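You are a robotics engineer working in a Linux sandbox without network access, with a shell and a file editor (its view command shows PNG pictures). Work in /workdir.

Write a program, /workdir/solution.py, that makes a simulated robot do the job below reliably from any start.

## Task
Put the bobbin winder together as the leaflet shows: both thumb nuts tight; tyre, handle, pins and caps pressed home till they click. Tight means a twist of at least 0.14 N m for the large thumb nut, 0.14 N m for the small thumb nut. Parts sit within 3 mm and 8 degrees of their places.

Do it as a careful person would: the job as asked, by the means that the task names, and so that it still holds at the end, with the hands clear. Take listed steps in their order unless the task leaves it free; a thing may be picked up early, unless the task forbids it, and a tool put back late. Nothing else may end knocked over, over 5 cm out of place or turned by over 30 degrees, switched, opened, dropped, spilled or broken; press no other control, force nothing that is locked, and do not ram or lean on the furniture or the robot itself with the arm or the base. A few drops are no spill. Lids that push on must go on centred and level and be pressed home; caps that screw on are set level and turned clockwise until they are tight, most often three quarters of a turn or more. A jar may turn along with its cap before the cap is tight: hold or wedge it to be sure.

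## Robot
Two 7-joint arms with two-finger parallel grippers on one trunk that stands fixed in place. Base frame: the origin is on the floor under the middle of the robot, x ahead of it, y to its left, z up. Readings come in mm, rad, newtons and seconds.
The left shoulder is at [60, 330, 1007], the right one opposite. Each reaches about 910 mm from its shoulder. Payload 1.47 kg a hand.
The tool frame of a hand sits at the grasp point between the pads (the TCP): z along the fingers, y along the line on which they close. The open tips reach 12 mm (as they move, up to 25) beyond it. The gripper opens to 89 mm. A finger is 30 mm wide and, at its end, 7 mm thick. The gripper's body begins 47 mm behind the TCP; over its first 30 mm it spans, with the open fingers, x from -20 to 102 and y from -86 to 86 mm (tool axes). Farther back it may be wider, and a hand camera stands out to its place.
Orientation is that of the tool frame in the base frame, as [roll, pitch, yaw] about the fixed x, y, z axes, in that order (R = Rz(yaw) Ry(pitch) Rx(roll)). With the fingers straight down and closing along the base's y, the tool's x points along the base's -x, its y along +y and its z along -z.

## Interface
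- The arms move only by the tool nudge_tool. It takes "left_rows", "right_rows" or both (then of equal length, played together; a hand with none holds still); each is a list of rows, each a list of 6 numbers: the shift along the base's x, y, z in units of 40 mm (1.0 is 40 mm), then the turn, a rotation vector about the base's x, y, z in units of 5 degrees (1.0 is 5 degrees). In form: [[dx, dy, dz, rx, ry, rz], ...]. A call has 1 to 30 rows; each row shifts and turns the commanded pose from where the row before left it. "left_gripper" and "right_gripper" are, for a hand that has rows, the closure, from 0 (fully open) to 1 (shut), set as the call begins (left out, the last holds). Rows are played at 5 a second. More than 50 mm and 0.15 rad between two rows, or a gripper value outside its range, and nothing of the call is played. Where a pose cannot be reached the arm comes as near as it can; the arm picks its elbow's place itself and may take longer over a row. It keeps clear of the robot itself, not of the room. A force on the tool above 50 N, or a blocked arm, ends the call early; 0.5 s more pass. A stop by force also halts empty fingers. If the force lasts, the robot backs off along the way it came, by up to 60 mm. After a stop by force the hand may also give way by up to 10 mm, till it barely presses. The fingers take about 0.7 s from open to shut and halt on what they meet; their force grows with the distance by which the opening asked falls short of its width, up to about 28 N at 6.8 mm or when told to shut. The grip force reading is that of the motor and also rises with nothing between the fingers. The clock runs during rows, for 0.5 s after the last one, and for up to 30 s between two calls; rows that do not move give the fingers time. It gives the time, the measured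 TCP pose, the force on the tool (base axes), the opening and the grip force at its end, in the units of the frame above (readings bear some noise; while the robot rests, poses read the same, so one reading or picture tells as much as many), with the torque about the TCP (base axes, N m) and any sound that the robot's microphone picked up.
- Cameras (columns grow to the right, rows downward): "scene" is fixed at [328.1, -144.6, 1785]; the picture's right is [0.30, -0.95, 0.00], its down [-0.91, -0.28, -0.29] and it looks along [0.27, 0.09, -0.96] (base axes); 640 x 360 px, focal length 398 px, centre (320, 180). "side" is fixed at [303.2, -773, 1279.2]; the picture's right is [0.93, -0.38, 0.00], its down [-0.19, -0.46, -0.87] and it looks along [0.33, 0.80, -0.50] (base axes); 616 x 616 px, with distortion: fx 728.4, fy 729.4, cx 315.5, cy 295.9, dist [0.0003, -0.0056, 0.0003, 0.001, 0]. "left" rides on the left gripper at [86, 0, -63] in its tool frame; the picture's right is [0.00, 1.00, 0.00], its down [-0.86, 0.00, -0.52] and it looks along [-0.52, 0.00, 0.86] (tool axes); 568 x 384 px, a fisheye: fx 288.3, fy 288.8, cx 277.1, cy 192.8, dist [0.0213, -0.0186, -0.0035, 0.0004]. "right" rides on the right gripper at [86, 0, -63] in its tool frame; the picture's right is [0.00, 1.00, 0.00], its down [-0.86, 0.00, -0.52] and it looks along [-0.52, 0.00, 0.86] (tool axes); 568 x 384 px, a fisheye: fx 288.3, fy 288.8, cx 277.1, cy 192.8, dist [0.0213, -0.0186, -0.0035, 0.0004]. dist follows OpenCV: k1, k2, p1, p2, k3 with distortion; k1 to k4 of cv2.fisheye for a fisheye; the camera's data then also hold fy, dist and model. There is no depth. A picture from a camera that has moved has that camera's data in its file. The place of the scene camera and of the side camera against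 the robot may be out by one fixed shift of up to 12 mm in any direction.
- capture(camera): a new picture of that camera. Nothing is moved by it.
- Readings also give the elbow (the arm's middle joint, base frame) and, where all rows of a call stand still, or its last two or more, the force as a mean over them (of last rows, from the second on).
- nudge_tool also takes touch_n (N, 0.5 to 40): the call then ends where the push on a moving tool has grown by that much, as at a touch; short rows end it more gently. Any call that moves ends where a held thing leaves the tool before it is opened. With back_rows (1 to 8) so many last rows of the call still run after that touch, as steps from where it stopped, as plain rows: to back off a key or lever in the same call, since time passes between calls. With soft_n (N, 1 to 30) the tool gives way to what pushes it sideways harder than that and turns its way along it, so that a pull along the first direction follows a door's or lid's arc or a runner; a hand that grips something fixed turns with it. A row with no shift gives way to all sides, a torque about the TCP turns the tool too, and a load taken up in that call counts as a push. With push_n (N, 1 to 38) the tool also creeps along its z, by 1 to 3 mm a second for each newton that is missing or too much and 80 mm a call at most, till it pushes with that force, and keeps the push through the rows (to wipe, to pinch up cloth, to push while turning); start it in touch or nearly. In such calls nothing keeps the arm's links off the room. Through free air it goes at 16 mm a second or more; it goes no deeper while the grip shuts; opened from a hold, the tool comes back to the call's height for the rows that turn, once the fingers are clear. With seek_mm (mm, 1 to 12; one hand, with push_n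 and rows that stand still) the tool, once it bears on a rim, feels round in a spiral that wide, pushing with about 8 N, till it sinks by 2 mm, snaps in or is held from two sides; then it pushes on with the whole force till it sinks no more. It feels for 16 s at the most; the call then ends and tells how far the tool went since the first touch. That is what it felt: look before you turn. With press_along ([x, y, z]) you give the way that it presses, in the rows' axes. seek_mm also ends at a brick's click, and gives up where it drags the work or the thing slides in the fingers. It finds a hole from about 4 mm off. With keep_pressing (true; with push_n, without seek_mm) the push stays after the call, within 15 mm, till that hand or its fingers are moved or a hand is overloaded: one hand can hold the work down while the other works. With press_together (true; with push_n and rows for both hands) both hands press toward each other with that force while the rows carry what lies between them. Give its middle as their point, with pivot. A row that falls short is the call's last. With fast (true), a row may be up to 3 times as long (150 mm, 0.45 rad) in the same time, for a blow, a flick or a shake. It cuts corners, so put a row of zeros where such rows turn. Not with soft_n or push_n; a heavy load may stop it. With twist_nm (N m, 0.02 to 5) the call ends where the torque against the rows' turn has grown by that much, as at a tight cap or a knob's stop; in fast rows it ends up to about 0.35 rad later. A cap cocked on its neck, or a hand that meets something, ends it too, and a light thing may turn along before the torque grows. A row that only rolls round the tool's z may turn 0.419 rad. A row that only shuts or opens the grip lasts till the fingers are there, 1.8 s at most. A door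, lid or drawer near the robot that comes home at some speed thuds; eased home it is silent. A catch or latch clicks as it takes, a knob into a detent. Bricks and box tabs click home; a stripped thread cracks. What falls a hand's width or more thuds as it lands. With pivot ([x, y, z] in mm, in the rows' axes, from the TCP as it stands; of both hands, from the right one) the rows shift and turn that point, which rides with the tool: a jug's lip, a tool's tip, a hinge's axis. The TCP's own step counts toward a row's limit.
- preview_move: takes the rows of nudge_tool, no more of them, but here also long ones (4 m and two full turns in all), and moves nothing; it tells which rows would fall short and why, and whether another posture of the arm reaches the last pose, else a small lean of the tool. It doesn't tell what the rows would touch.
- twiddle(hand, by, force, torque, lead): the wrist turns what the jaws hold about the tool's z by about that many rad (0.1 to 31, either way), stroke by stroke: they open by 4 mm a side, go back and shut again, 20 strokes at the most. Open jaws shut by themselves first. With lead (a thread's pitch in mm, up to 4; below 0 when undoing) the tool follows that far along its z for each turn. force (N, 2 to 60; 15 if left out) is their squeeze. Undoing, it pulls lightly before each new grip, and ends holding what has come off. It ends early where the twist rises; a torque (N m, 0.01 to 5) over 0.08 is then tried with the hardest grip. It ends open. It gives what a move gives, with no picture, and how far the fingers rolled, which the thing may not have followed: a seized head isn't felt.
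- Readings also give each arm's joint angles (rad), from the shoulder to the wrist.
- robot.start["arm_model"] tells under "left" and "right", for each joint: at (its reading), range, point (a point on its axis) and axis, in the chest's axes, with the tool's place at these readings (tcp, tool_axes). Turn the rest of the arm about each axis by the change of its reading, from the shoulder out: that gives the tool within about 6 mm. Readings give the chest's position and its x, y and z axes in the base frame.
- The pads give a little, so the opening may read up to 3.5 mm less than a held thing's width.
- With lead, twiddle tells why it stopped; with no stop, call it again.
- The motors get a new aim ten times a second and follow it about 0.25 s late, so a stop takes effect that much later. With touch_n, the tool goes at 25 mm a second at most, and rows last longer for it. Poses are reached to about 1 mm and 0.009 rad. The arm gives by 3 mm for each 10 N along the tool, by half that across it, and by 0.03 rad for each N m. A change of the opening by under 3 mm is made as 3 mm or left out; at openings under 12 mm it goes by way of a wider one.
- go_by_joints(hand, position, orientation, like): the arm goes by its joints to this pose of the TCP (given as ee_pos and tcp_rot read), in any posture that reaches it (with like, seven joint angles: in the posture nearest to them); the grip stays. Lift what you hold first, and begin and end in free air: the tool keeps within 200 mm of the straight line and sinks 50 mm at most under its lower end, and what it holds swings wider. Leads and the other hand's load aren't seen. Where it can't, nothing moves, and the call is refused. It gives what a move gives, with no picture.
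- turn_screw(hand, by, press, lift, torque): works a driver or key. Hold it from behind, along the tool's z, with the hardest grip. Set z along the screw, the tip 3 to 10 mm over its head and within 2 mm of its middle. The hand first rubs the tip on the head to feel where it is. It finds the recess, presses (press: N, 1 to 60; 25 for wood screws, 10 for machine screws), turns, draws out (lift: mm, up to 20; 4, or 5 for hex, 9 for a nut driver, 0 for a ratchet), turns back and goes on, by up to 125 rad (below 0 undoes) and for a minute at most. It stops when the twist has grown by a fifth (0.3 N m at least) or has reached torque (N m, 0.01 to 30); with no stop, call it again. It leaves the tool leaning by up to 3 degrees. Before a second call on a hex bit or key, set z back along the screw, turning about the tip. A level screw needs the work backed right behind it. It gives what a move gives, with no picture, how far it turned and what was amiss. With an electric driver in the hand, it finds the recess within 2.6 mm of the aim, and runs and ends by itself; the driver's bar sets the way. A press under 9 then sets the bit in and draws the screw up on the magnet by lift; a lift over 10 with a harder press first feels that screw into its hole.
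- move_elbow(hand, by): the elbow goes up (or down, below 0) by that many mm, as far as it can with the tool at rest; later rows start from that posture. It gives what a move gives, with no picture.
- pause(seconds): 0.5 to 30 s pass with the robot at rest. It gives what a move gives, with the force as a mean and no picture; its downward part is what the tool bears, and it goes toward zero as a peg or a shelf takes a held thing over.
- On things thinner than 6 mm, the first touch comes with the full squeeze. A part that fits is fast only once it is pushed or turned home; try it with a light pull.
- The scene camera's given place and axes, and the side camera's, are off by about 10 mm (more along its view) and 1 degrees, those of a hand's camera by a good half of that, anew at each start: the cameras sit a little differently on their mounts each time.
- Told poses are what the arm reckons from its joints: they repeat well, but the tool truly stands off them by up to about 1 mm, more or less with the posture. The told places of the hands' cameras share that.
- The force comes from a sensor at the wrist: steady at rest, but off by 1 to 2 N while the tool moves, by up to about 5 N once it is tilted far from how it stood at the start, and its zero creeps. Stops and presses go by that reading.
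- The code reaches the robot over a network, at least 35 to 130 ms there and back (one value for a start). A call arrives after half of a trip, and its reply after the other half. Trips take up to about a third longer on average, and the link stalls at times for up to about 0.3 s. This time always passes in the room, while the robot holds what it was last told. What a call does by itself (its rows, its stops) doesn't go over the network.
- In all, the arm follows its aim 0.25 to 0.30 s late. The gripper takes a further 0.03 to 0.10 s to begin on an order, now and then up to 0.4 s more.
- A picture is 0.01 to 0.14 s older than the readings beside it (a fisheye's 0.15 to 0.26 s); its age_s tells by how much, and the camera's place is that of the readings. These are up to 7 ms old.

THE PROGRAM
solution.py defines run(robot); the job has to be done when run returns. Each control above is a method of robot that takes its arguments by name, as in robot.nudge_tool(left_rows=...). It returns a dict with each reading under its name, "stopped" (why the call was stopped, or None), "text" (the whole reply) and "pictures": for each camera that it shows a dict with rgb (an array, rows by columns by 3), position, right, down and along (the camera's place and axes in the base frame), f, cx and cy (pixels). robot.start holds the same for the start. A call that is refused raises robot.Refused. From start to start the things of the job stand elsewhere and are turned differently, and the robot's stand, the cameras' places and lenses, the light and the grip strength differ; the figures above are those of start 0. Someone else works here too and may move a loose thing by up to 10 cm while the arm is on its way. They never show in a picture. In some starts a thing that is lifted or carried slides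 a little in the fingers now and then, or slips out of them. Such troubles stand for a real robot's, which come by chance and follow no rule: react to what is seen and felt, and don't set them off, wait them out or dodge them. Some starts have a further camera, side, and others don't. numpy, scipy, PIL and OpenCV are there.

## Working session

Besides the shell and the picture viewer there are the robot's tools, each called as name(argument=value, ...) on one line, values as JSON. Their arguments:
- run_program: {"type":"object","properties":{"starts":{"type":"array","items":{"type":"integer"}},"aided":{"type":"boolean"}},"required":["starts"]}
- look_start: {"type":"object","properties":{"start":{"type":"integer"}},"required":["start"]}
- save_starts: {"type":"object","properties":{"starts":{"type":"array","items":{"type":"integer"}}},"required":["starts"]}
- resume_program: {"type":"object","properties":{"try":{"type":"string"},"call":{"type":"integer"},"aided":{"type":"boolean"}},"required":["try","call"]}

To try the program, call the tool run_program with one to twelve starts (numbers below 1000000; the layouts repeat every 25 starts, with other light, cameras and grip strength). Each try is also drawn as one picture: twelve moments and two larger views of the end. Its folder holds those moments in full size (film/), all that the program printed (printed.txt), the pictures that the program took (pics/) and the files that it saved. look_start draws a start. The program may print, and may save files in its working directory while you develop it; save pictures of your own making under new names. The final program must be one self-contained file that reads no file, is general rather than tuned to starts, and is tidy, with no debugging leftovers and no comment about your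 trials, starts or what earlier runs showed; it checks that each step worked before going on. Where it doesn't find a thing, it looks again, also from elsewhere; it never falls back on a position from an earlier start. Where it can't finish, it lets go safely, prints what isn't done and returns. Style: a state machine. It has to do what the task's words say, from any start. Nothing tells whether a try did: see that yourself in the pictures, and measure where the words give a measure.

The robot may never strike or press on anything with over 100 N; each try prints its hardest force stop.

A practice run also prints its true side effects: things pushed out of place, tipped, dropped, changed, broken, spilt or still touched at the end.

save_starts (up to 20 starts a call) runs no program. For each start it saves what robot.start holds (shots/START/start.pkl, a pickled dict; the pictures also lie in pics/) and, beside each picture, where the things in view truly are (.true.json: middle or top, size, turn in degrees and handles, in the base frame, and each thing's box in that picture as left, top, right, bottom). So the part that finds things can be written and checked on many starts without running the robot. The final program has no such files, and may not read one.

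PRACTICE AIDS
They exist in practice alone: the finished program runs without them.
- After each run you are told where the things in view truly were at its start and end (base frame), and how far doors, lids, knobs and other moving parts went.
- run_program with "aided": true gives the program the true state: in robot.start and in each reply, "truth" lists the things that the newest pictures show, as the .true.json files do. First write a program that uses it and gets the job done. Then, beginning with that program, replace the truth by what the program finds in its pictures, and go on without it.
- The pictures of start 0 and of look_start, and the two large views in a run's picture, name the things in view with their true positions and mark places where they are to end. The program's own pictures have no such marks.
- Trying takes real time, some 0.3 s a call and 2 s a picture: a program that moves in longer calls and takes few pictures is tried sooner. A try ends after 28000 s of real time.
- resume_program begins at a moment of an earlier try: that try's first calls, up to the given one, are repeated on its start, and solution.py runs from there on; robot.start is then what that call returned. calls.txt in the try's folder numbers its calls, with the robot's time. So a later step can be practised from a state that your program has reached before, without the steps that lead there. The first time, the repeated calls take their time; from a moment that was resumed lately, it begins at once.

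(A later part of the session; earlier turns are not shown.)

```bash
cd /workdir && n=$(grep -n "Fitted: spool pin" runs/029_start28/out.txt | cut -d: -f1); awk -v n=$n 'NR>n' runs/029_start28/out.txt | awk '/Fitted: thread guide|Fitted: guide/{f=1} f' | head -120 | cut -c1-220; grep -n Fitted runs/029_start28/out.txt
```

```text
Fitted: thread guide
INSPECT #1147 felt pad t=1648 cpu=116
   seen felt pad [671.9 305.8 757.6] moved [-0.3 -0.7  1.6] tilt 0 hd 29 m 0.47 c 0.64 felt_pad:32
PLAN #1158 felt pad t=1660 cpu=117
PICK #1158 felt pad t=1660 cpu=117
  carry 0.4 grip 0.3 [l l10 to-5 y0 top o42 c0.1] [l l10 to-3 y0 top o42 c0.1]
   hover [ 0.28  0.13 -0.02] 0.49 33
    #1165 tcp [-64.  215.8  26.4] F [ 0.   0.9 -0.4] w 41.8 {'touch_n': 6} 
    #1166 tcp [-63.6 216.   20. ] F [-0.2  0.9 -0.3] w 41.8 {'touch_n': 4} 
    #1167 tcp [-63.5 215.9  20.1] F [-0.4  0.8 -0.1] w 33.5  
FIT #1168 felt pad t=1675 cpu=118
   base 61 [736.93  90.25 755.82] 0.1
   held [-0.46 -0.16 -0.27] 0.7 m 0.53 slid [-1.58  0.13 -1.65] 0.2 m 0.55
    #1176 foot [30.2 91.9 78.7] F [-0.5  1.3  3. ] w 33.5 {'touch_n': 4} 
    #1179 foot [32.3 92.2 78.7] F [-0.3  1.1  3.2] w 33.5 {'touch_n': 4} 
    #1182 foot [31.5 93.2 78.9] F [ 0.3  0.6 -0.2] w 33.1 {'touch_n': 4} stopped in row 7 (left hand): TOUCH
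    #1184 foot [32.4 93.2 78.6] F [-0.1  1.3  6. ] w 33.1  
    #1185 foot [32.5 93.1 78.6] F [0.  1.6 7.9] w 33.1  
    #1189 foot [29.5 92.8 78.7] F [-0.2  1.6  3. ] w 33.1 {'touch_n': 4} 
    #1192 foot [29.2 92.7 78.6] F [0.  0.6 0.1] w 33.1 {'touch_n': 4} stopped in row 7 (left hand): TOUCH
    #1194 foot [29.  92.5 78.6] F [-0.8  1.6  8.1] w 33.1  
    #1198 foot [30.5 90.3 78.8] F [-0.6  0.1  3. ] w 33.1 {'touch_n': 4} 
    #1201 foot [31.7 90.1 78.7] F [-0.7  0.7  2.9] w 33.1 {'touch_n': 4} 
   base 60 [737.14  90.26 755.82] 0.12
   held [ 0.25  0.03 -0.16] 0.5 m 0.52 slid [ 0.06  0.08 -0.37] 0.7 m 0.53
    #1208 foot [30.5 91.9 78.2] F [-0.5  0.9  0.2] w 33.1 {'touch_n': 4} stopped in row 7 (left hand): TOUCH
    #1210 foot [30.2 92.  78.5] F [0.2 0.8 6. ] w 33.1  
    #1211 foot [30.6 92.  78.5] F [-0.8  0.8  8.1] w 33.1  
    #1215 foot [33.5 92.4 78.3] F [-0.3  1.5  3. ] w 33.1 {'touch_n': 4} 
    #1218 foot [33.  93.5 78.2] F [-0.3  1.4  3. ] w 33.1 {'touch_n': 4} 
    #1221 foot [31.6 94.3 78.3] F [-0.3  0.9  2.3] w 33.1 {'touch_n': 4} 
    #1224 foot [30.7 94.2 78.4] F [-0.1  1.   2.2] w 33.1 {'touch_n': 4} 
    #1227 foot [28.2 94.4 78.2] F [0.2 1.1 0. ] w 33.1 {'touch_n': 4} stopped in row 7 (left hand): TOUCH
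    #1229 foot [28.3 94.3 78.2] F [0.2 1.7 6. ] w 33.1  
    #1230 foot [28.8 94.3 78.2] F [-0.4  1.9  8. ] w 33.1  
    #1234 foot [27.2 92.9 77.2] F [-0.1  1.   2.3] w 33.1 {'touch_n': 4} 
    #1237 foot [27.2 91.2 77.3] F [-0.3  1.   0.1] w 33.1 {'touch_n': 4} stopped in row 7 (left hand): TOUCH
    #1240 foot [27.5 91.7 28.1] F [1.2 1.3 0.1] w 33.1 {'touch_n': 6} 
    #1241 foot [28.  91.7 23.5] F [1.5 1.2 0.3] w 33.1 {'touch_n': 4} stopped in row 7 (left hand): TOUCH
VERIFY #1243 felt pad t=1766 cpu=119
    #1245 tcp [ 28.8  91.5 135.9] F [ 0.2  0.8 -0.3] w 0.0  
   base 52 [737.11  89.99 755.82] 0.08
   on post [(-0.7, 1, 0.45, 0.69), (-0.7, 1, 0.45, 0.69)]
Fitted: felt pad
INSPECT #1253 brass bobbin t=1776 cpu=120
   seen brass bobbin [ 594.4 -350.1  745.8] moved [-0.2 -0.4  0. ] tilt 0 hd 4 m 0.59 c 0.48 brass_bobbin:46
PLAN #1264 brass bobbin t=1792 cpu=121
PICK #1264 brass bobbin t=1792 cpu=121
  carry 3.3 grip 1.6 [r l25 to2 y0 top o28 c0.9] [r l25 to-2 y0 top o28 c0.7]
   hover [ 0.17  0.43 -0.02] 0.67 57
    #1271 tcp [-146.  -440.2   20.6] F [ 0.1 -0.4 -0.2] w 28.1 {'touch_n': 6} 
    #1272 tcp [-146.  -439.    14.5] F [ 0.1 -0.6 -0.3] w 28.1 {'touch_n': 4} 
    #1273 tcp [-146.1 -439.    14.5] F [ 0.1 -0.5 -0.3] w 19.4  
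FIT #1274 brass bobbin t=1807 cpu=122
   base 83 [736.9   90.04 755.82] -0.06
   held [-0.19  0.09 -0.02] 0.8 m 0.69 slid [-0.23 -0.   -0.22] 2.5 m 0.69
    #1282 foot [ 0.1  0.2 48.8] F [ 0.2 -0.2 -0.5] w 19.4 {'touch_n': 4} 
    #1283 foot [ 0.6  0.6 37. ] F [-0.1 -0.2 -0.3] w 19.4 {'touch_n': 6} 
    #1284 foot [ 0.6  0.4 30.9] F [ 0.2 -0.2 -0.1] w 19.4 {'touch_n': 4} stopped in row 9 (right hand): TOUCH
VERIFY #1286 brass bobbin t=1823 cpu=122
   base 77 [737.24  90.21 755.82] 0.02
   on post [(0.2, 0, 0.62, 0.56), (0.2, 0, 0.62, 0.56)]
Fitted: brass bobbin
INSPECT #1296 cotton spool t=1836 cpu=123
   seen cotton spool [765.  378.6 769.4] moved [-0.1 -0.2  0.2] tilt 0 hd 85 m 0.62 c 0.67 cotton_spool:80
PLAN #1305 cotton spool t=1848 cpu=124
PICK #1305 cotton spool t=1848 cpu=125
  carry 0.2 grip 0.0 [l l10 to3 y0 top o36 c0.1] [l l10 to-3 y0 top o36 c0.1]
   hover [0.08 0.5  0.01] 0.56 64
    #1312 tcp [ 26.2 289.3  46.3] F [-0.2  1.  -0.4] w 36.0 {'touch_n': 6} 
    #1313 tcp [ 25.2 288.3  41.4] F [-0.2  0.9 -0.6] w 36.0 {'touch_n': 4} 
    #1314 tcp [ 25.2 288.4  41.6] F [ 0.4  0.8 -0.3] w 27.7  
FIT #1315 cotton spool t=1861 cpu=125
   base 60 [737.05  90.46 755.82] 0.09
   held [ 0.04  0.07 -0.18] 0.3 m 0.64 slid [-0.09  0.11 -0.45] 0.4 m 0.64
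    #1322 foot [30.5 91.8 78.8] F [0.  0.9 0.5] w 27.7 {'touch_n': 4} stopped in row 7 (left hand): TOUCH
    #1324 foot [30.7 91.8 78.9] F [-0.3  0.8  6. ] w 27.7  
    #1325 foot [30.  91.7 78.7] F [-0.2  1.4  7.6] w 27.7  
    #1329 foot [31.8 91.9 74.1] F [-0.3  0.7 -0.6] w 27.7 {'touch_n': 4} 
    #1330 foot [31.6 91.9 31.5] F [-0.2  0.   0.1] w 27.7 {'touch_n': 6} 
    #1331 foot [31.5 91.4 26.6] F [-1.   0.8  3.1] w 27.7 {'touch_n': 4} 
VERIFY #1333 cotton spool t=1884 cpu=125
    #1335 tcp [ 28.9  92.9 136.1] F [-0.3  1.1 -0.7] w 0.0  
   base 55 [737.11  90.17 755.82] 0.06
   on post [(0.7, 2, 0.66, 0.71), (0.7, 2, 0.66, 0.71)]
Fitted: cotton spool
INSPECT #1342 bobbin cap t=1893 cpu=127
    #1344 tcp [-336.8 -570.3  266.2] F [-0.1 -0.3 -0.7] w 0.0  
   seen bobbin cap [ 671.8 -160.2  755.7] moved [-0.2  0.2  0.4] tilt 0 hd 15 m 0.65 c 0.65 bobbin_cap:38
PLAN #1354 bobbin cap t=1910 cpu=127
PICK #1354 bobbin cap t=1910 cpu=128
  carry 3.0 grip 1.7 [r l25 to15 y-0 top o24 c0.5] [r l25 to-2 y0 top o24 c0.8]
   hover [ 0.36  0.18 -0.03] 0.63 34
    #1361 tcp [ -68.4 -252.4   29.3] F [ 0.  -0.4 -0.3] w 24.1 {'touch_n': 6} 
    #1362 tcp [ -67.1 -251.    23.5] F [ 0.1 -0.3 -0.5] w 24.1 {'touch_n': 4} 
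    #1363 tcp [ -67.1 -251.    23.5] F [ 0.1 -0.3 -0.5] w 15.8  
FIT #1364 bobbin cap t=1924 cpu=128
   base 85 [736.87  90.08 755.82] -0.03
   held [-0.46 -0.17 -0.02] 0.2 m 0.60 slid [-0.43 -0.19 -0.01] 0.9 m 0.61
    #1372 foot [ 0.3  0.6 48.8] F [ 0.2 -0.6 -0.5] w 15.8 {'touch_n': 4} 
    #1373 foot [ 0.7  0.9 45.6] F [ 0.2 -0.4  0.5] w 15.8 {'touch_n': 4} stopped in row 8 (right hand): TOUCH
    #1375 foot [ 1.   0.7 45.5] F [-0.4 -0.8  5.7] w 15.8  
    #1376 foot [ 1.   0.7 45.5] F [-0.3 -0.1  8.5] w 15.8  
    #1377 foot [ 1.   0.5 45.4] F [-0.1  0.2 11.6] w 15.8  
    #1378 foot [ 0.9  0.3 45.3] F [ 0.1 -0.1 14.9] w 15.8  
    #1379 foot [ 1.   0.4 45.2] F [-0.6 -0.7 18.2] w 15.8  
    #1380 foot [ 0.6  0.2 45.2] F [ 1.2  0.8 21.1] w 15.8  
    #1381 foot [-0.   0.1 42.1] F [ 0.9  0.3 22.4] w 15.5  
    #1382 foot [ 0.2  0.2 42. ] F [-0.1 -0.3 24.2] w 15.5  
VERIFY #1386 bobbin cap t=1950 cpu=129
   base 57 [737.08  89.94 755.82] 0.01
   on post [(1.7, 0, 0.57, 0.6), (2.1, 3, 0.61, 0.6)]
PRESS #1397 bobbin cap t=1963 cpu=130
  press [l l15 to-3 y0 top o0 c0.2]
   base 88 [736.94  90.2  755.82] 0.12
    #1402 tcp [ 8.7 -3.4 92.1] F [-0.7  1.1 -0.3] w 0.0 {'touch_n': 6} 
    #1403 tcp [ 9.2 -2.4 87.8] F [-0.5  1.2  0.3] w 0.0 {'touch_n': 4} stopped in row 10 (left hand): TOUCH
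    #1405 tcp [ 8.9 -2.3 87.6] F [-0.1  1.1  5.9] w 0.0  
    #1406 tcp [ 8.4 -2.4 87.4] F [0.5 0.7 9.3] w 0.0  
    #1407 tcp [ 8.4 -2.6 87.3] F [ 0.5  1.4 13.2] w 0.0  
50:Fitted: spacer
70:Fitted: spacer
90:Fitted: bobbin spindle
116:Fitted: rubber tyre
149:Fitted: drive wheel
225:Fitted: large thumb nut
264:Fitted: crank handle
283:Fitted: tension disc
303:Fitted: tension disc
323:Fitted: tension spring
394:Fitted: small thumb nut
450:Fitted: spool pin
497:Fitted: thread guide
540:Fitted: felt pad
559:Fitted: brass bobbin
582:Fitted: cotton spool
624:Fitted: bobbin cap
666:Fitted: spool cap
```

```bash
cd /workdir && ls runs/029_start28/v | awk -F. '$1>1140' | tr '\n' ' '; grep -n "FELT" src/*.py; sed -n 1,135p src/s25_parts.py
```

```text
1147.png 1152.png 1158.png 1164.png 1173.png 1205.png 1249.png 1253.png 1259.png 1264.png 1270.png 1279.png 1292.png 1296.png 1301.png 1305.png 1311.png 1319.png 1339.png 1342.png 1348.png 1354.png 1360.png 1369.png 1391.png 1397.png 1401.png 1416.png 1422.png 1428.png 1435.png 1441.png 1449.png 1474.png 1477.png 1481.png 1495.png 1498.png src/s25_parts.py:70:FELT = Kind('felt pad', tube(3.9, 16.8, 4), (0, 4), (Colour.GREEN,), True)
src/s25_parts.py:129:    Step(FELT, SPOOL_SOCKET, 79, 22),
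from s20_shape import *
# ----------------------------------------------------------------------------
# The kit
# ----------------------------------------------------------------------------


class Colour(Enum):
    """The logarithms of red and of blue over green, against the black of the base, and how much they vary."""

    STEEL = (0.0, -0.02, 0.14)
    CREAM = (-0.02, -0.06, 0.12)
    DARK = (-0.05, 0.07, 0.19)
    BRASS = (0.22, -0.75, 0.25)
    RED = (0.98, -0.04, 0.28)
    ORANGE = (0.52, -0.29, 0.13)
    BEECH = (0.40, -0.34, 0.11)
    BOARD = (0.25, -0.26, 0.13)
    GREEN = (-0.73, -0.41, 0.25)
    BLUE = (-0.24, 0.61, 0.25)

    def likeness(self, hue):
        return np.exp(-0.5 * ((hue - np.float32(self.value[:2])) ** 2).sum(-1) / self.value[2] ** 2)


@dataclass(eq=False)
class Kind:
    """A kind of part: its shape, the stretch of its height that may be gripped, and its colours."""

    name: str
    shape: Shape
    band: tuple
    colours: tuple
    reversible: bool = False
    push_face: tuple = None     # height of the face that is pressed, and the opening of the jaws for it
    stem: float = 0.0           # width of a stem above that face, by which the jaws keep the part upright


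def mirrored(half, height):
    """A profile whose upper half mirrors this lower half."""
    return Shape(half + [(r, height - z) for r, z in reversed(half)])


def rod(radius, height, chamfer):
    return Shape([(0, 0), (radius, 0), (radius, height - chamfer), (radius - chamfer, height), (0, height)])


def tube(bore, radius, height):
    return mirrored([(bore, 0), (radius, 0)], height)


SPACER = Kind('spacer', tube(4.3, 9.9, 10), (0.7, 9.3), (Colour.BRASS,), True)
SPINDLE = Kind('bobbin spindle', Shape([(4.4, 0), (13, 0), (13, 2), (10, 2), (10, 19.7), (8.5, 21.2), (2.4, 21.2),
                                        (2.4, 42.2), (1.7, 43), (0, 43), (0, 17), (4.4, 17)]), (4, 19.7), (Colour.STEEL,))
TYRE = Kind('rubber tyre', mirrored([(10.1, 0), (13.8, 0), (15, 2.2)], 9), (2.2, 6.8), (Colour.ORANGE,), True, (9, 22))
WHEEL = Kind('drive wheel', Shape([(4.2, 0), (10, 0), (10, 1), (44, 1), (45, 2), (45, 11), (44, 12), (14.8, 12),
                                   (14.8, 24), (4.2, 24)]), (14, 24), (Colour.RED,))
LARGE_NUT = Kind('large thumb nut', Shape([(3.8, 0), (8, 0), (8, 4), (12.9, 4), (12.9, 14), (3.8, 14)]),
                 (4, 14), (Colour.STEEL,))
HANDLE = Kind('crank handle', Shape([(2.8, 0), (8, 0), (8, 13.5), (9, 26), (8, 33), (4, 36), (0, 36), (0, 15),
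                                     (2.8, 15)]), (17, 31), (Colour.BEECH,), False, (36, 0))
DISC = Kind('tension disc', mirrored([(3.6, 0), (6, 0), (13, 1.3)], 5), (1.3, 3.7), (Colour.STEEL,), True)
SPRING = Kind('tension spring', tube(4.7, 6.5, 12), (0, 12), (Colour.DARK,), True)
SMALL_NUT = Kind('small thumb nut', Shape([(3.1, 0), (7, 0), (7, 3.3), (10.8, 3.3), (10.8, 13), (3.1, 13)]),
                 (3.3, 13), (Colour.BRASS,))
SPOOL_PIN = Kind('spool pin', Shape([(0, 0), (1.8, 0), (2.5, 0.8), (2.5, 12), (11, 12), (11, 22), (2.5, 22),
                                     (2.5, 78), (1.7, 79), (0, 79)]), (12, 22), (Colour.STEEL,), False, (22, 14), 5)
GUIDE = Kind('thread guide', Shape([(0, 0), (1.5, 0), (2.2, 0.8), (2.2, 11.7), (7, 11.7), (7, 26.7), (2.8, 29.2),
                                    (2.8, 33.7), (4, 33.7), (7, 36.2), (4.8, 40.2), (7, 44.2), (4.5, 47.7),
                                    (0, 47.7)]), (11.7, 26.7), (Colour.BRASS, Colour.CREAM), False, (47.7, 0))
FELT = Kind('felt pad', tube(3.9, 16.8, 4), (0, 4), (Colour.GREEN,), True)
BOBBIN = Kind('brass bobbin', mirrored([(2.9, 0), (10, 0), (10, 0.8), (3.7, 0.8)], 12), (0, 12), (Colour.BRASS,), True)
SPOOL = Kind('cotton spool', mirrored([(3.4, 0), (14.1, 0), (14.1, 3.2), (13.1, 3.2)], 43), (28, 43),
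             (Colour.CREAM, Colour.BRASS), True)
BOBBIN_CAP = Kind('bobbin cap', Shape([(2.6, 0), (8, 0), (8, 11.7), (5, 15), (0, 15), (0, 10), (2.6, 10)]),
                  (0, 11.7), (Colour.BLUE,), False, (15, 0))
SPOOL_CAP = Kind('spool cap', Shape([(2.6, 0), (13.1, 0), (13.1, 10.4), (0, 10.4), (0, 8), (2.6, 8)]),
                 (0, 10.4), (Colour.CREAM,), False, (10.4, 0))

CRANK_PIN = rod(2.5, 14, 0.7)
CRANK_RADIUS = 33.0
WHEEL_FACE = 12.0

# What stands on the base, in the frame of its top.
WHEEL_POST, SPINDLE_POST, TENSION_POST = (0.0, -60.0), (0.1, 0.6), (-32.0, 58.0)
GUIDE_SOCKET, SPOOL_SOCKET = (40.0, 40.0), (30.0, 92.0)
CRANK_HEADING = -90.0
CRANK_POST = tuple(WHEEL_POST + CRANK_RADIUS * level(CRANK_HEADING)[:2])
FIXTURES = {
    WHEEL_POST: rod(4, 47.2, 1.2),
    SPINDLE_POST: rod(4, 25.6, 1.2),
    TENSION_POST: Shape([(0, 0), (8.8, 0), (8.8, 10), (3, 10), (3, 42.4), (2.1, 43.4), (0, 43.4)]),
    GUIDE_SOCKET: Shape([(2.6, 0), (7, 0), (7, 11.6), (6.4, 12.2), (2.6, 12.2)]),
    SPOOL_SOCKET: Shape([(3.1, 0), (9, 0), (9, 11.5), (8.4, 12.1), (3.1, 12.1)]),
}


class Finish(Enum):
    REST = auto()
    CLICK = auto()
    SCREW = auto()


@dataclass(eq=False)
class Step:
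    """Where a part goes: the heights of its foot over the base as it first meets its place, and when it is home."""

    kind: Kind
    post: tuple
    entry: float
    seat: float
    finish: Finish = Finish.REST
    pitch: float = 0.0


LEAFLET = (
    Step(SPACER, SPINDLE_POST, 25.6, 0),
    Step(SPACER, WHEEL_POST, 47.2, 0),
    Step(SPINDLE, SPINDLE_POST, 25.6, 10),
    Step(TYRE, SPINDLE_POST, 31.2, 12.3, Finish.CLICK),
    Step(WHEEL, WHEEL_POST, 47.2, 10),
    Step(LARGE_NUT, WHEEL_POST, 47.2, 34, Finish.SCREW, 1.25),
    Step(HANDLE, CRANK_POST, 36, 22, Finish.CLICK),
    Step(DISC, TENSION_POST, 43.4, 10),
    Step(DISC, TENSION_POST, 43.4, 15),
    Step(SPRING, TENSION_POST, 43.4, 20),
    Step(SMALL_NUT, TENSION_POST, 43.4, 32, Finish.SCREW, 1.0),
    Step(SPOOL_PIN, SPOOL_SOCKET, 12.1, 0, Finish.CLICK),
    Step(GUIDE, GUIDE_SOCKET, 12.2, 0.5, Finish.CLICK),
    Step(FELT, SPOOL_SOCKET, 79, 22),
    Step(BOBBIN, SPINDLE_POST, 53, 31.2),
    Step(SPOOL, SPOOL_SOCKET, 79, 26),
    Step(BOBBIN_CAP, SPINDLE_POST, 53, 43.2, Finish.CLICK),
    Step(SPOOL_CAP, SPOOL_SOCKET, 79, 69, Finish.CLICK),
)
KINDS = tuple(dict.fromkeys(step.kind for step in LEAFLET))  #DEV
```

View /workdir/runs/029_start28/film.png

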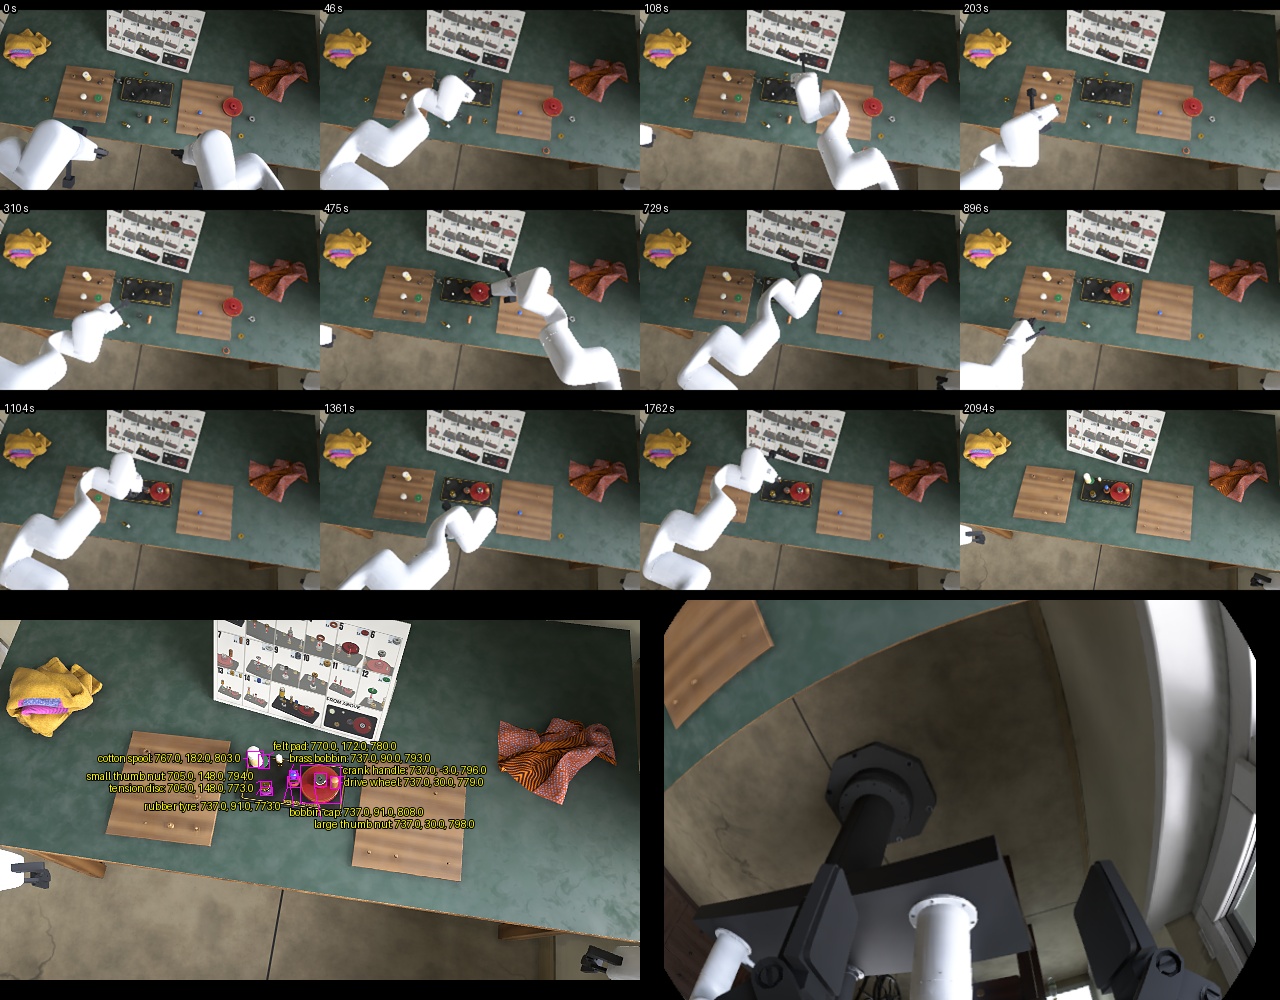

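```bash
cd /workdir && cat dev/mont.py; python - <<'E'
import cv2,numpy as np
d='runs/029_start28/v/'
ims=[]
for n in (1173,1205,1249,1253,1319,1339,1342,1449,1474):
    im=cv2.imread(d+'%04d.png'%n); im=im[40:340,130:430]; im=cv2.resize(im,None,fx=1.6,fy=1.6,interpolation=cv2.INTER_CUBIC); cv2.putText(im,str(n),(5,20),0,0.7,(0,255,255),2); ims.append(im)
cv2.imwrite('/tmp/a.png',np.vstack([np.hstack(ims[i:i+3]) for i in (0,3,6)]))
E
```

```text
import sys,glob,cv2,numpy as np
def mont(files,cols,out='/tmp/a.png',scale=1,rot=False):
    ims=[]
    for f in files:
        im=cv2.imread(f) if isinstance(f,str) else f
        if rot: im=im[::-1,::-1].copy()
        if scale!=1: im=cv2.resize(im,None,fx=scale,fy=scale,interpolation=cv2.INTER_CUBIC if scale>1 else cv2.INTER_AREA)
        if isinstance(f,str): cv2.putText(im,f.split('/')[-1][:-4],(4,14),0,0.45,(0,255,255),1)
        ims.append(im)
    h=max(i.shape[0] for i in ims); w=max(i.shape[1] for i in ims)
    W=np.zeros((h*((len(ims)+cols-1)//cols),w*cols,3),np.uint8)
    for k,i in enumerate(ims): W[(k//cols)*h:(k//cols)*h+i.shape[0],(k%cols)*w:(k%cols)*w+i.shape[1]]=i
    cv2.imwrite(out,W)
if __name__=='__main__':
    mont(sys.argv[3:],int(sys.argv[1]),scale=float(sys.argv[2]))
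```

View /tmp/a.png

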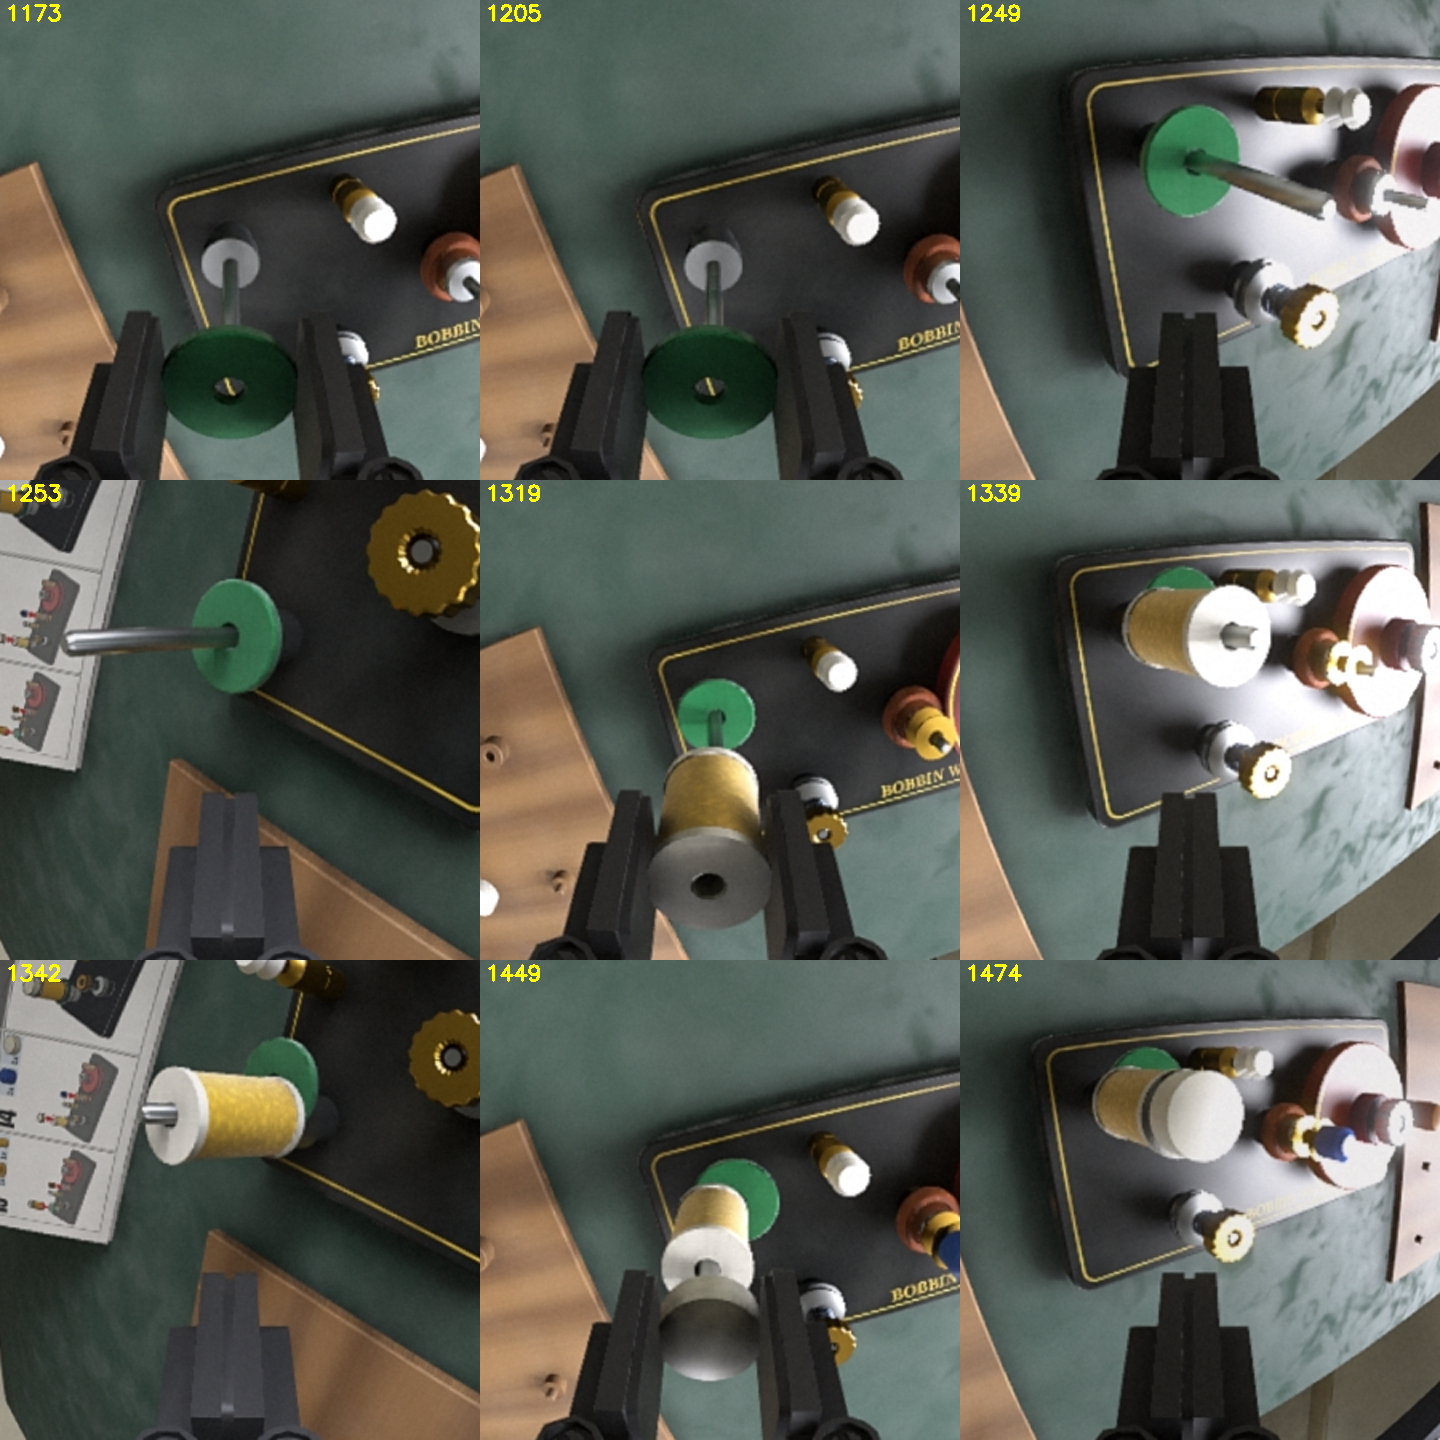

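```bash
cd /workdir && sed -n 395,497p runs/029_start28/out.txt | cut -c1-170; sed -n 625,668p runs/029_start28/out.txt | cut -c1-170
```

```text
INSPECT #873 spool pin t=1304 cpu=88
   seen spool pin [780.9 250.3 751.5] moved [-0.1  0.  -0.2] tilt 90 hd 61 m 0.50 c 0.82 spool_pin:40
PLAN #880 spool pin t=1311 cpu=89
PICK #880 spool pin t=1311 cpu=91
  carry 3.0 grip 2.0 [l l22 to49 y7 top o30 c0.7] [l l11 to-96 y0 top o30 c0.3]
   hover [ 0.36  0.12 -0.01] 0.56 60
    #888 tcp [ 33.7 145.5  23.1] F [-0.8  1.3 -0.5] w 29.9 {'touch_n': 6} 
    #889 tcp [ 34.  145.2  16.6] F [-0.7  1.4 -0.3] w 29.9 {'touch_n': 4} 
    #890 tcp [ 33.9 145.3  16.5] F [-0.5  1.2 -0.4] w 21.6  
SET_DOWN #891 spool pin t=1329 cpu=91
    #894 foot [-114.7   16.6    4.4] F [-0.1  0.9 -0.7] w 21.6 {'touch_n': 4.5} 
    #895 foot [-114.1   16.4   -1.5] F [-0.2  1.1  0.2] w 21.6 {'touch_n': 2.5} stopped in row 9 (left hand): TOUCH
INSPECT #897 spool pin t=1342 cpu=91
    #898 tcp [-126.8   -4.6   61.5] F [-0.2  1.  -0.5] w 0.0  
   seen spool pin [598.   75.1 747.8] moved [-5.   2.2 -0.3] tilt 99 hd -113 m 0.41 c 0.80 spool_pin:27
PLAN #909 spool pin t=1355 cpu=92
PICK #909 spool pin t=1355 cpu=92
  carry 7.1 grip 1.4 [l l59 to92 y-0 top o30 c3.1] [l l40 to-72 y0 low o30 c2.6]
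   hover [0.91 0.92 0.02] 0.47 37
    #917 tcp [-135.2   -7.    19.2] F [-1.1  1.2  0.2] w 29.9 {'touch_n': 6} 
    #918 tcp [-134.9   -8.1   15.1] F [-0.8  1.6 -0.1] w 29.9 {'touch_n': 4} 
    #919 tcp [-135.    -8.    14.7] F [-1.4  2.2  0. ] w 21.2  
FIT #920 spool pin t=1372 cpu=93
   base 36 [736.77  90.53 755.82] 0.12
   held [-0.12 -0.09 -0.02] 0.7 m 0.49 slid [-0.12 -0.38 -0.01] 1.0 m 0.49
    #930 foot [30.  91.7  9.3] F [0.  0.2 0.2] w 21.2 {'touch_n': 4} 
    #931 foot [30.3 91.5  7.7] F [-0.9  0.5  4.5] w 21.2 {'touch_n': 6} 
    #932 foot [30.5 91.5  5.1] F [0.1 0.3 0.3] w 21.2 {'touch_n': 4} stopped in row 8 (left hand): TOUCH
    #934 foot [30.5 91.6  5.1] F [-1.8  1.2  8. ] w 21.2  
    #935 foot [30.3 91.5  4.9] F [ 0.8  0.3 10.4] w 21.2  
    #936 foot [30.5 91.5  3.5] F [ 0.2  0.6 14.6] w 21.2  
    #937 foot [30.8 91.4  3.2] F [ 0.   1.1 18. ] w 21.2  
    #938 foot [30.8 91.5  2.9] F [ 0.1  0.5 21.7] w 21.2  
    #939 foot [30.6 92.4 -0.2] F [ 1.6  0.1 20.9] w 21.2  
    #940 foot [30.6 92.4 -0.2] F [ 1.  -0.1 24.7] w 21.2  
VERIFY #943 spool pin t=1401 cpu=93
    #945 tcp [ 25.8 113.3 133.4] F [-0.5  0.6 -0.4] w 0.0  
   base 62 [737.04  89.99 755.82] 0.05
   on post [(1.9, 1, 0.41, 0.84), (3.9, 3, 0.52, 0.84)]
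PRESS #951 spool pin t=1411 cpu=94
  press [l l10 to-3 y0 top o14 c0.2]
   base 56 [737.07  90.22 755.82] 0.1
    #959 tcp [42.1 90.1 57.8] F [-0.2  0.7 -0.3] w 14.0 {'touch_n': 6} 
    #960 tcp [41.7 90.3 53.2] F [-0.6  1.   0.6] w 14.0 {'touch_n': 4} stopped in row 9 (left hand): TOUCH
    #962 tcp [41.  89.1 54.7] F [-1.1 -1.5 -0.4] w 6.1  
    #965 tcp [41.2 89.1 54.6] F [-1.7  0.   6. ] w 6.1  
    #966 tcp [41.1 89.1 54.7] F [-0.2 -0.6  9.8] w 6.1  
    #967 tcp [40.7 88.7 52.7] F [ 0.4 -0.8 11.7] w 5.8  
    #968 tcp [40.8 88.7 52.4] F [ 1.6  0.1 14.8] w 5.0  
    #969 tcp [40.9 88.7 52.3] F [ 1.3  0.2 18.7] w 5.0  
    #970 tcp [41.4 88.8 50.2] F [ 2.2  0.3 20.2] w 5.0  heard: snap
VERIFY #973 spool pin t=1438 cpu=95
    #975 tcp [ 39.2  89.7 136.1] F [-0.4  1.1  0. ] w 0.0  
   base 62 [737.08  90.03 755.82] 0.05
   on post [(0.3, 1, 0.32, 0.89), (0.9, 3, 0.47, 0.87)]
Fitted: spool pin
INSPECT #982 thread guide t=1447 cpu=96
   seen thread guide [572.1 161.3 746.4] moved [ 0.2 -0.4 -0.3] tilt 88 hd -116 m 0.45 c 0.67 thread_guide:30
PLAN #991 thread guide t=1458 cpu=97
PICK #991 thread guide t=1458 cpu=99
  carry 8.2 grip 3.3 [l l48 to83 y-0 top o22 c2.5] [l l40 to62 y0 low o22 c2.4]
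   hover [-0.24  0.8  -0.03] 0.43 27
    #1000 tcp [-168.8   63.8   18.8] F [-0.5  1.9 -0.3] w 22.0 {'touch_n': 6} 
    #1001 tcp [-169.1   65.1   14.3] F [-1.1  1.4 -0.6] w 22.0 {'touch_n': 4} 
    #1002 tcp [-168.8   64.2   14.8] F [-1.   1.6  0.2] w 14.0  
    #1003 foot [-154.7   93.9   34.2] F [-0.9  1.4 -0.4] w 0.0  heard: thud stopped in row 6 (left hand): the held thing left the tool
Setback in PICK: the thread guide slipped out of the fingers
RECOVER #1003 thread guide t=1477 cpu=99
INSPECT #1006 thread guide t=1483 cpu=99
SURVEY #1006 thread guide t=1483 cpu=99
    #1010 tcp [-97.2  39.7 282.8] F [-0.9  0.7 -0.3] w 0.0  
   find cotton spool [765. 379. 769.] tilt 0 cotton_spool:82
   find brass bobbin [ 595. -350.  746.] tilt 0 brass_bobbin:53
   find spool cap [670. 376. 753.] tilt 0 spool_cap:53
   find thread guide [578. 173. 747.] tilt 90 thread_guide:41
   find bobbin cap [ 672. -160.  755.] tilt 0 bobbin_cap:40
   find felt pad [672. 306. 756.] tilt 0 felt_pad:37
INSPECT #1085 thread guide t=1559 cpu=112
   seen thread guide [578.4 172.1 746.2] moved [ 0.3 -0.5 -0.6] tilt 88 hd -115 m 0.47 c 0.67 thread_guide:33
PLAN #1096 thread guide t=1584 cpu=113
PICK #1096 thread guide t=1584 cpu=114
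  carry 8.1 grip 3.3 [l l48 to83 y-0 top o22 c2.5] [l l40 to62 y0 low o22 c2.4]
   hover [-0.15  0.74 -0.04] 0.48 35
    #1105 tcp [-162.9   75.    19.1] F [-0.6  1.5 -0.4] w 22.0 {'touch_n': 6} 
    #1106 tcp [-162.9   75.5   13.4] F [-0.9  1.8 -0.2] w 22.0 {'touch_n': 4} 
    #1107 tcp [-162.8   75.6   13.2] F [-0.6  1.6  0. ] w 14.0  
FIT #1108 thread guide t=1603 cpu=115
   base 35 [737.08  90.03 755.82] 0.05
   held [ 0.15 -0.08  0.23] 1.2 m 0.38 slid [0.26 0.17 0.19] 3.1 m 0.44
    #1117 foot [40.  39.9 11.9] F [-0.5  1.1 -0.1] w 14.0 {'touch_n': 4} stopped in row 7 (left hand): TOUCH
    #1119 foot [40.4 39.6 11.9] F [0.2 1.6 5.7] w 14.0  
    #1120 foot [40.5 39.6 11.8] F [-0.7  1.6  7.9] w 14.0  
    #1124 foot [41.4 41.2  8.8] F [0.3 3.2 0.2] w 14.0 {'touch_n': 4} 
    #1125 foot [41.8 41.2  7.9] F [-0.8  4.   2.1] w 14.0 {'touch_n': 6} 
    #1126 foot [41.9 40.9  5. ] F [0.  2.2 0.4] w 14.0 {'touch_n': 4} stopped in row 8 (left hand): TOUCH
    #1128 foot [41.9 40.9  4.6] F [-1.8  2.9  6.7] w 14.0  
    #1129 foot [41.9 41.   3.6] F [-0.2  2.4  9.8] w 14.0  
    #1130 foot [40.9 40.8 -0.7] F [0.6 1.9 8.4] w 14.0  heard: snap
VERIFY #1133 thread guide t=1634 cpu=115
    #1135 tcp [ 24.1  25.3 105. ] F [-0.6  1.1 -0.3] w 0.0  
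   base 57 [736.9   89.98 755.82] 0.08
   on post [(-0.5, 1, 0.5, 0.78), (-0.5, 1, 0.5, 0.78)]
Fitted: thread guide
INSPECT #1422 spool cap t=1994 cpu=131
   seen spool cap [670.  376.2 753.3] moved [-0.2 -0.1  0.4] tilt 0 hd -92 m 0.78 c 0.78 spool_cap:59
PLAN #1435 spool cap t=2008 cpu=132
PICK #1435 spool cap t=2008 cpu=133
  carry 1.6 grip 1.1 [l l10 to3 y-0 top o34 c0.5] [l l10 to-3 y0 top o34 c0.1]
   hover [0.29 0.15 0.05] 0.67 45
    #1442 tcp [-65.8 287.3  26.4] F [-0.3  0.6 -0.3] w 33.8 {'touch_n': 6} 
    #1443 tcp [-66.4 286.4  21.9] F [-0.5  1.1 -0.3] w 33.8 {'touch_n': 4} 
    #1444 tcp [-66.3 286.2  21.4] F [0.  0.5 0.6] w 25.6  
FIT #1445 spool cap t=2023 cpu=133
   base 55 [737.15  90.19 755.82] 0.13
   held [ 0.03  0.13 -0.23] 0.5 m 0.54 slid [-0.84  0.47 -1.54] 0.3 m 0.56
    #1452 foot [29.9 92.1 79.8] F [-0.1  0.7  0.9] w 25.2 {'touch_n': 4} stopped in row 6 (left hand): TOUCH
    #1454 foot [30.1 91.9 79.7] F [0.2 0.5 6.7] w 25.2  
    #1458 foot [31.5 91.8 74.1] F [-0.2  1.2 -0.2] w 25.2 {'touch_n': 4} 
    #1459 foot [32.6 92.  72.5] F [-0.4  0.5  1. ] w 25.2 {'touch_n': 4} stopped in row 9 (left hand): TOUCH
    #1461 foot [31.3 91.8 71.7] F [-0.7  0.6  8.1] w 25.2  
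    #1462 foot [31.4 91.8 71.6] F [-0.8  0.5 11.7] w 25.2  
    #1463 foot [31.3 91.1 71.7] F [-0.8  0.6 15.5] w 25.2  
    #1464 foot [30.7 91.2 71. ] F [-0.3  1.  18.2] w 25.2  
    #1465 foot [30.9 91.3 70.9] F [-1.   1.1 21.5] w 25.2  
    #1466 foot [30.8 91.3 70. ] F [-0.5  0.5 23.2] w 25.2  
    #1467 foot [30.8 91.3 69.6] F [-0.8  1.3 23.3] w 25.2  
VERIFY #1470 spool cap t=2052 cpu=133
    #1471 tcp [ 31.   91.6 142.9] F [-0.6  1.  -0.6] w 0.0  
   base 57 [737.11  89.97 755.82] 0.07
   on post [(2.0, 0, 0.71, 0.82), (2.0, 0, 0.71, 0.82)]
PRESS #1477 spool cap t=2059 cpu=134
  press [l l15 to-3 y0 top o0 c0.2]
   base 61 [737.15  90.29 755.82] 0.1
    #1482 tcp [ 38.9  89.5 114.3] F [-0.3  0.6 -0.4] w 0.0 {'touch_n': 6} 
    #1483 tcp [ 39.1  89.4 111.3] F [-0.9  1.1  0.8] w 0.0 {'touch_n': 4} stopped in row 9 (left hand): TOUCH
    #1485 tcp [ 38.6  89.3 111.1] F [-0.6  1.8  6. ] w 0.0  
    #1486 tcp [ 38.7  89.7 110.8] F [-0.1  0.8  9.7] w 0.0  
    #1487 tcp [ 38.9  89.4 110.7] F [-0.7  1.2 13. ] w 0.0  
    #1488 tcp [ 37.8  89.3 110.5] F [ 0.2  0.6 16.9] w 0.0  
    #1489 tcp [ 38.7  89.5 110.8] F [ 0.   0.9 20.1] w 0.0  
    #1490 tcp [ 38.5  89.7 109.4] F [-0.1  1.  24. ] w 0.0  heard: snap
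VERIFY #1492 spool cap t=2080 cpu=135
   base 57 [737.02  90.01 755.82] 0.06
   on post [(0.7, 0, 0.7, 0.83), (0.7, 0, 0.7, 0.83)]
Fitted: spool cap
LEAVE #1498  t=2086 cpu=136
The bobbin winder is put together.
```

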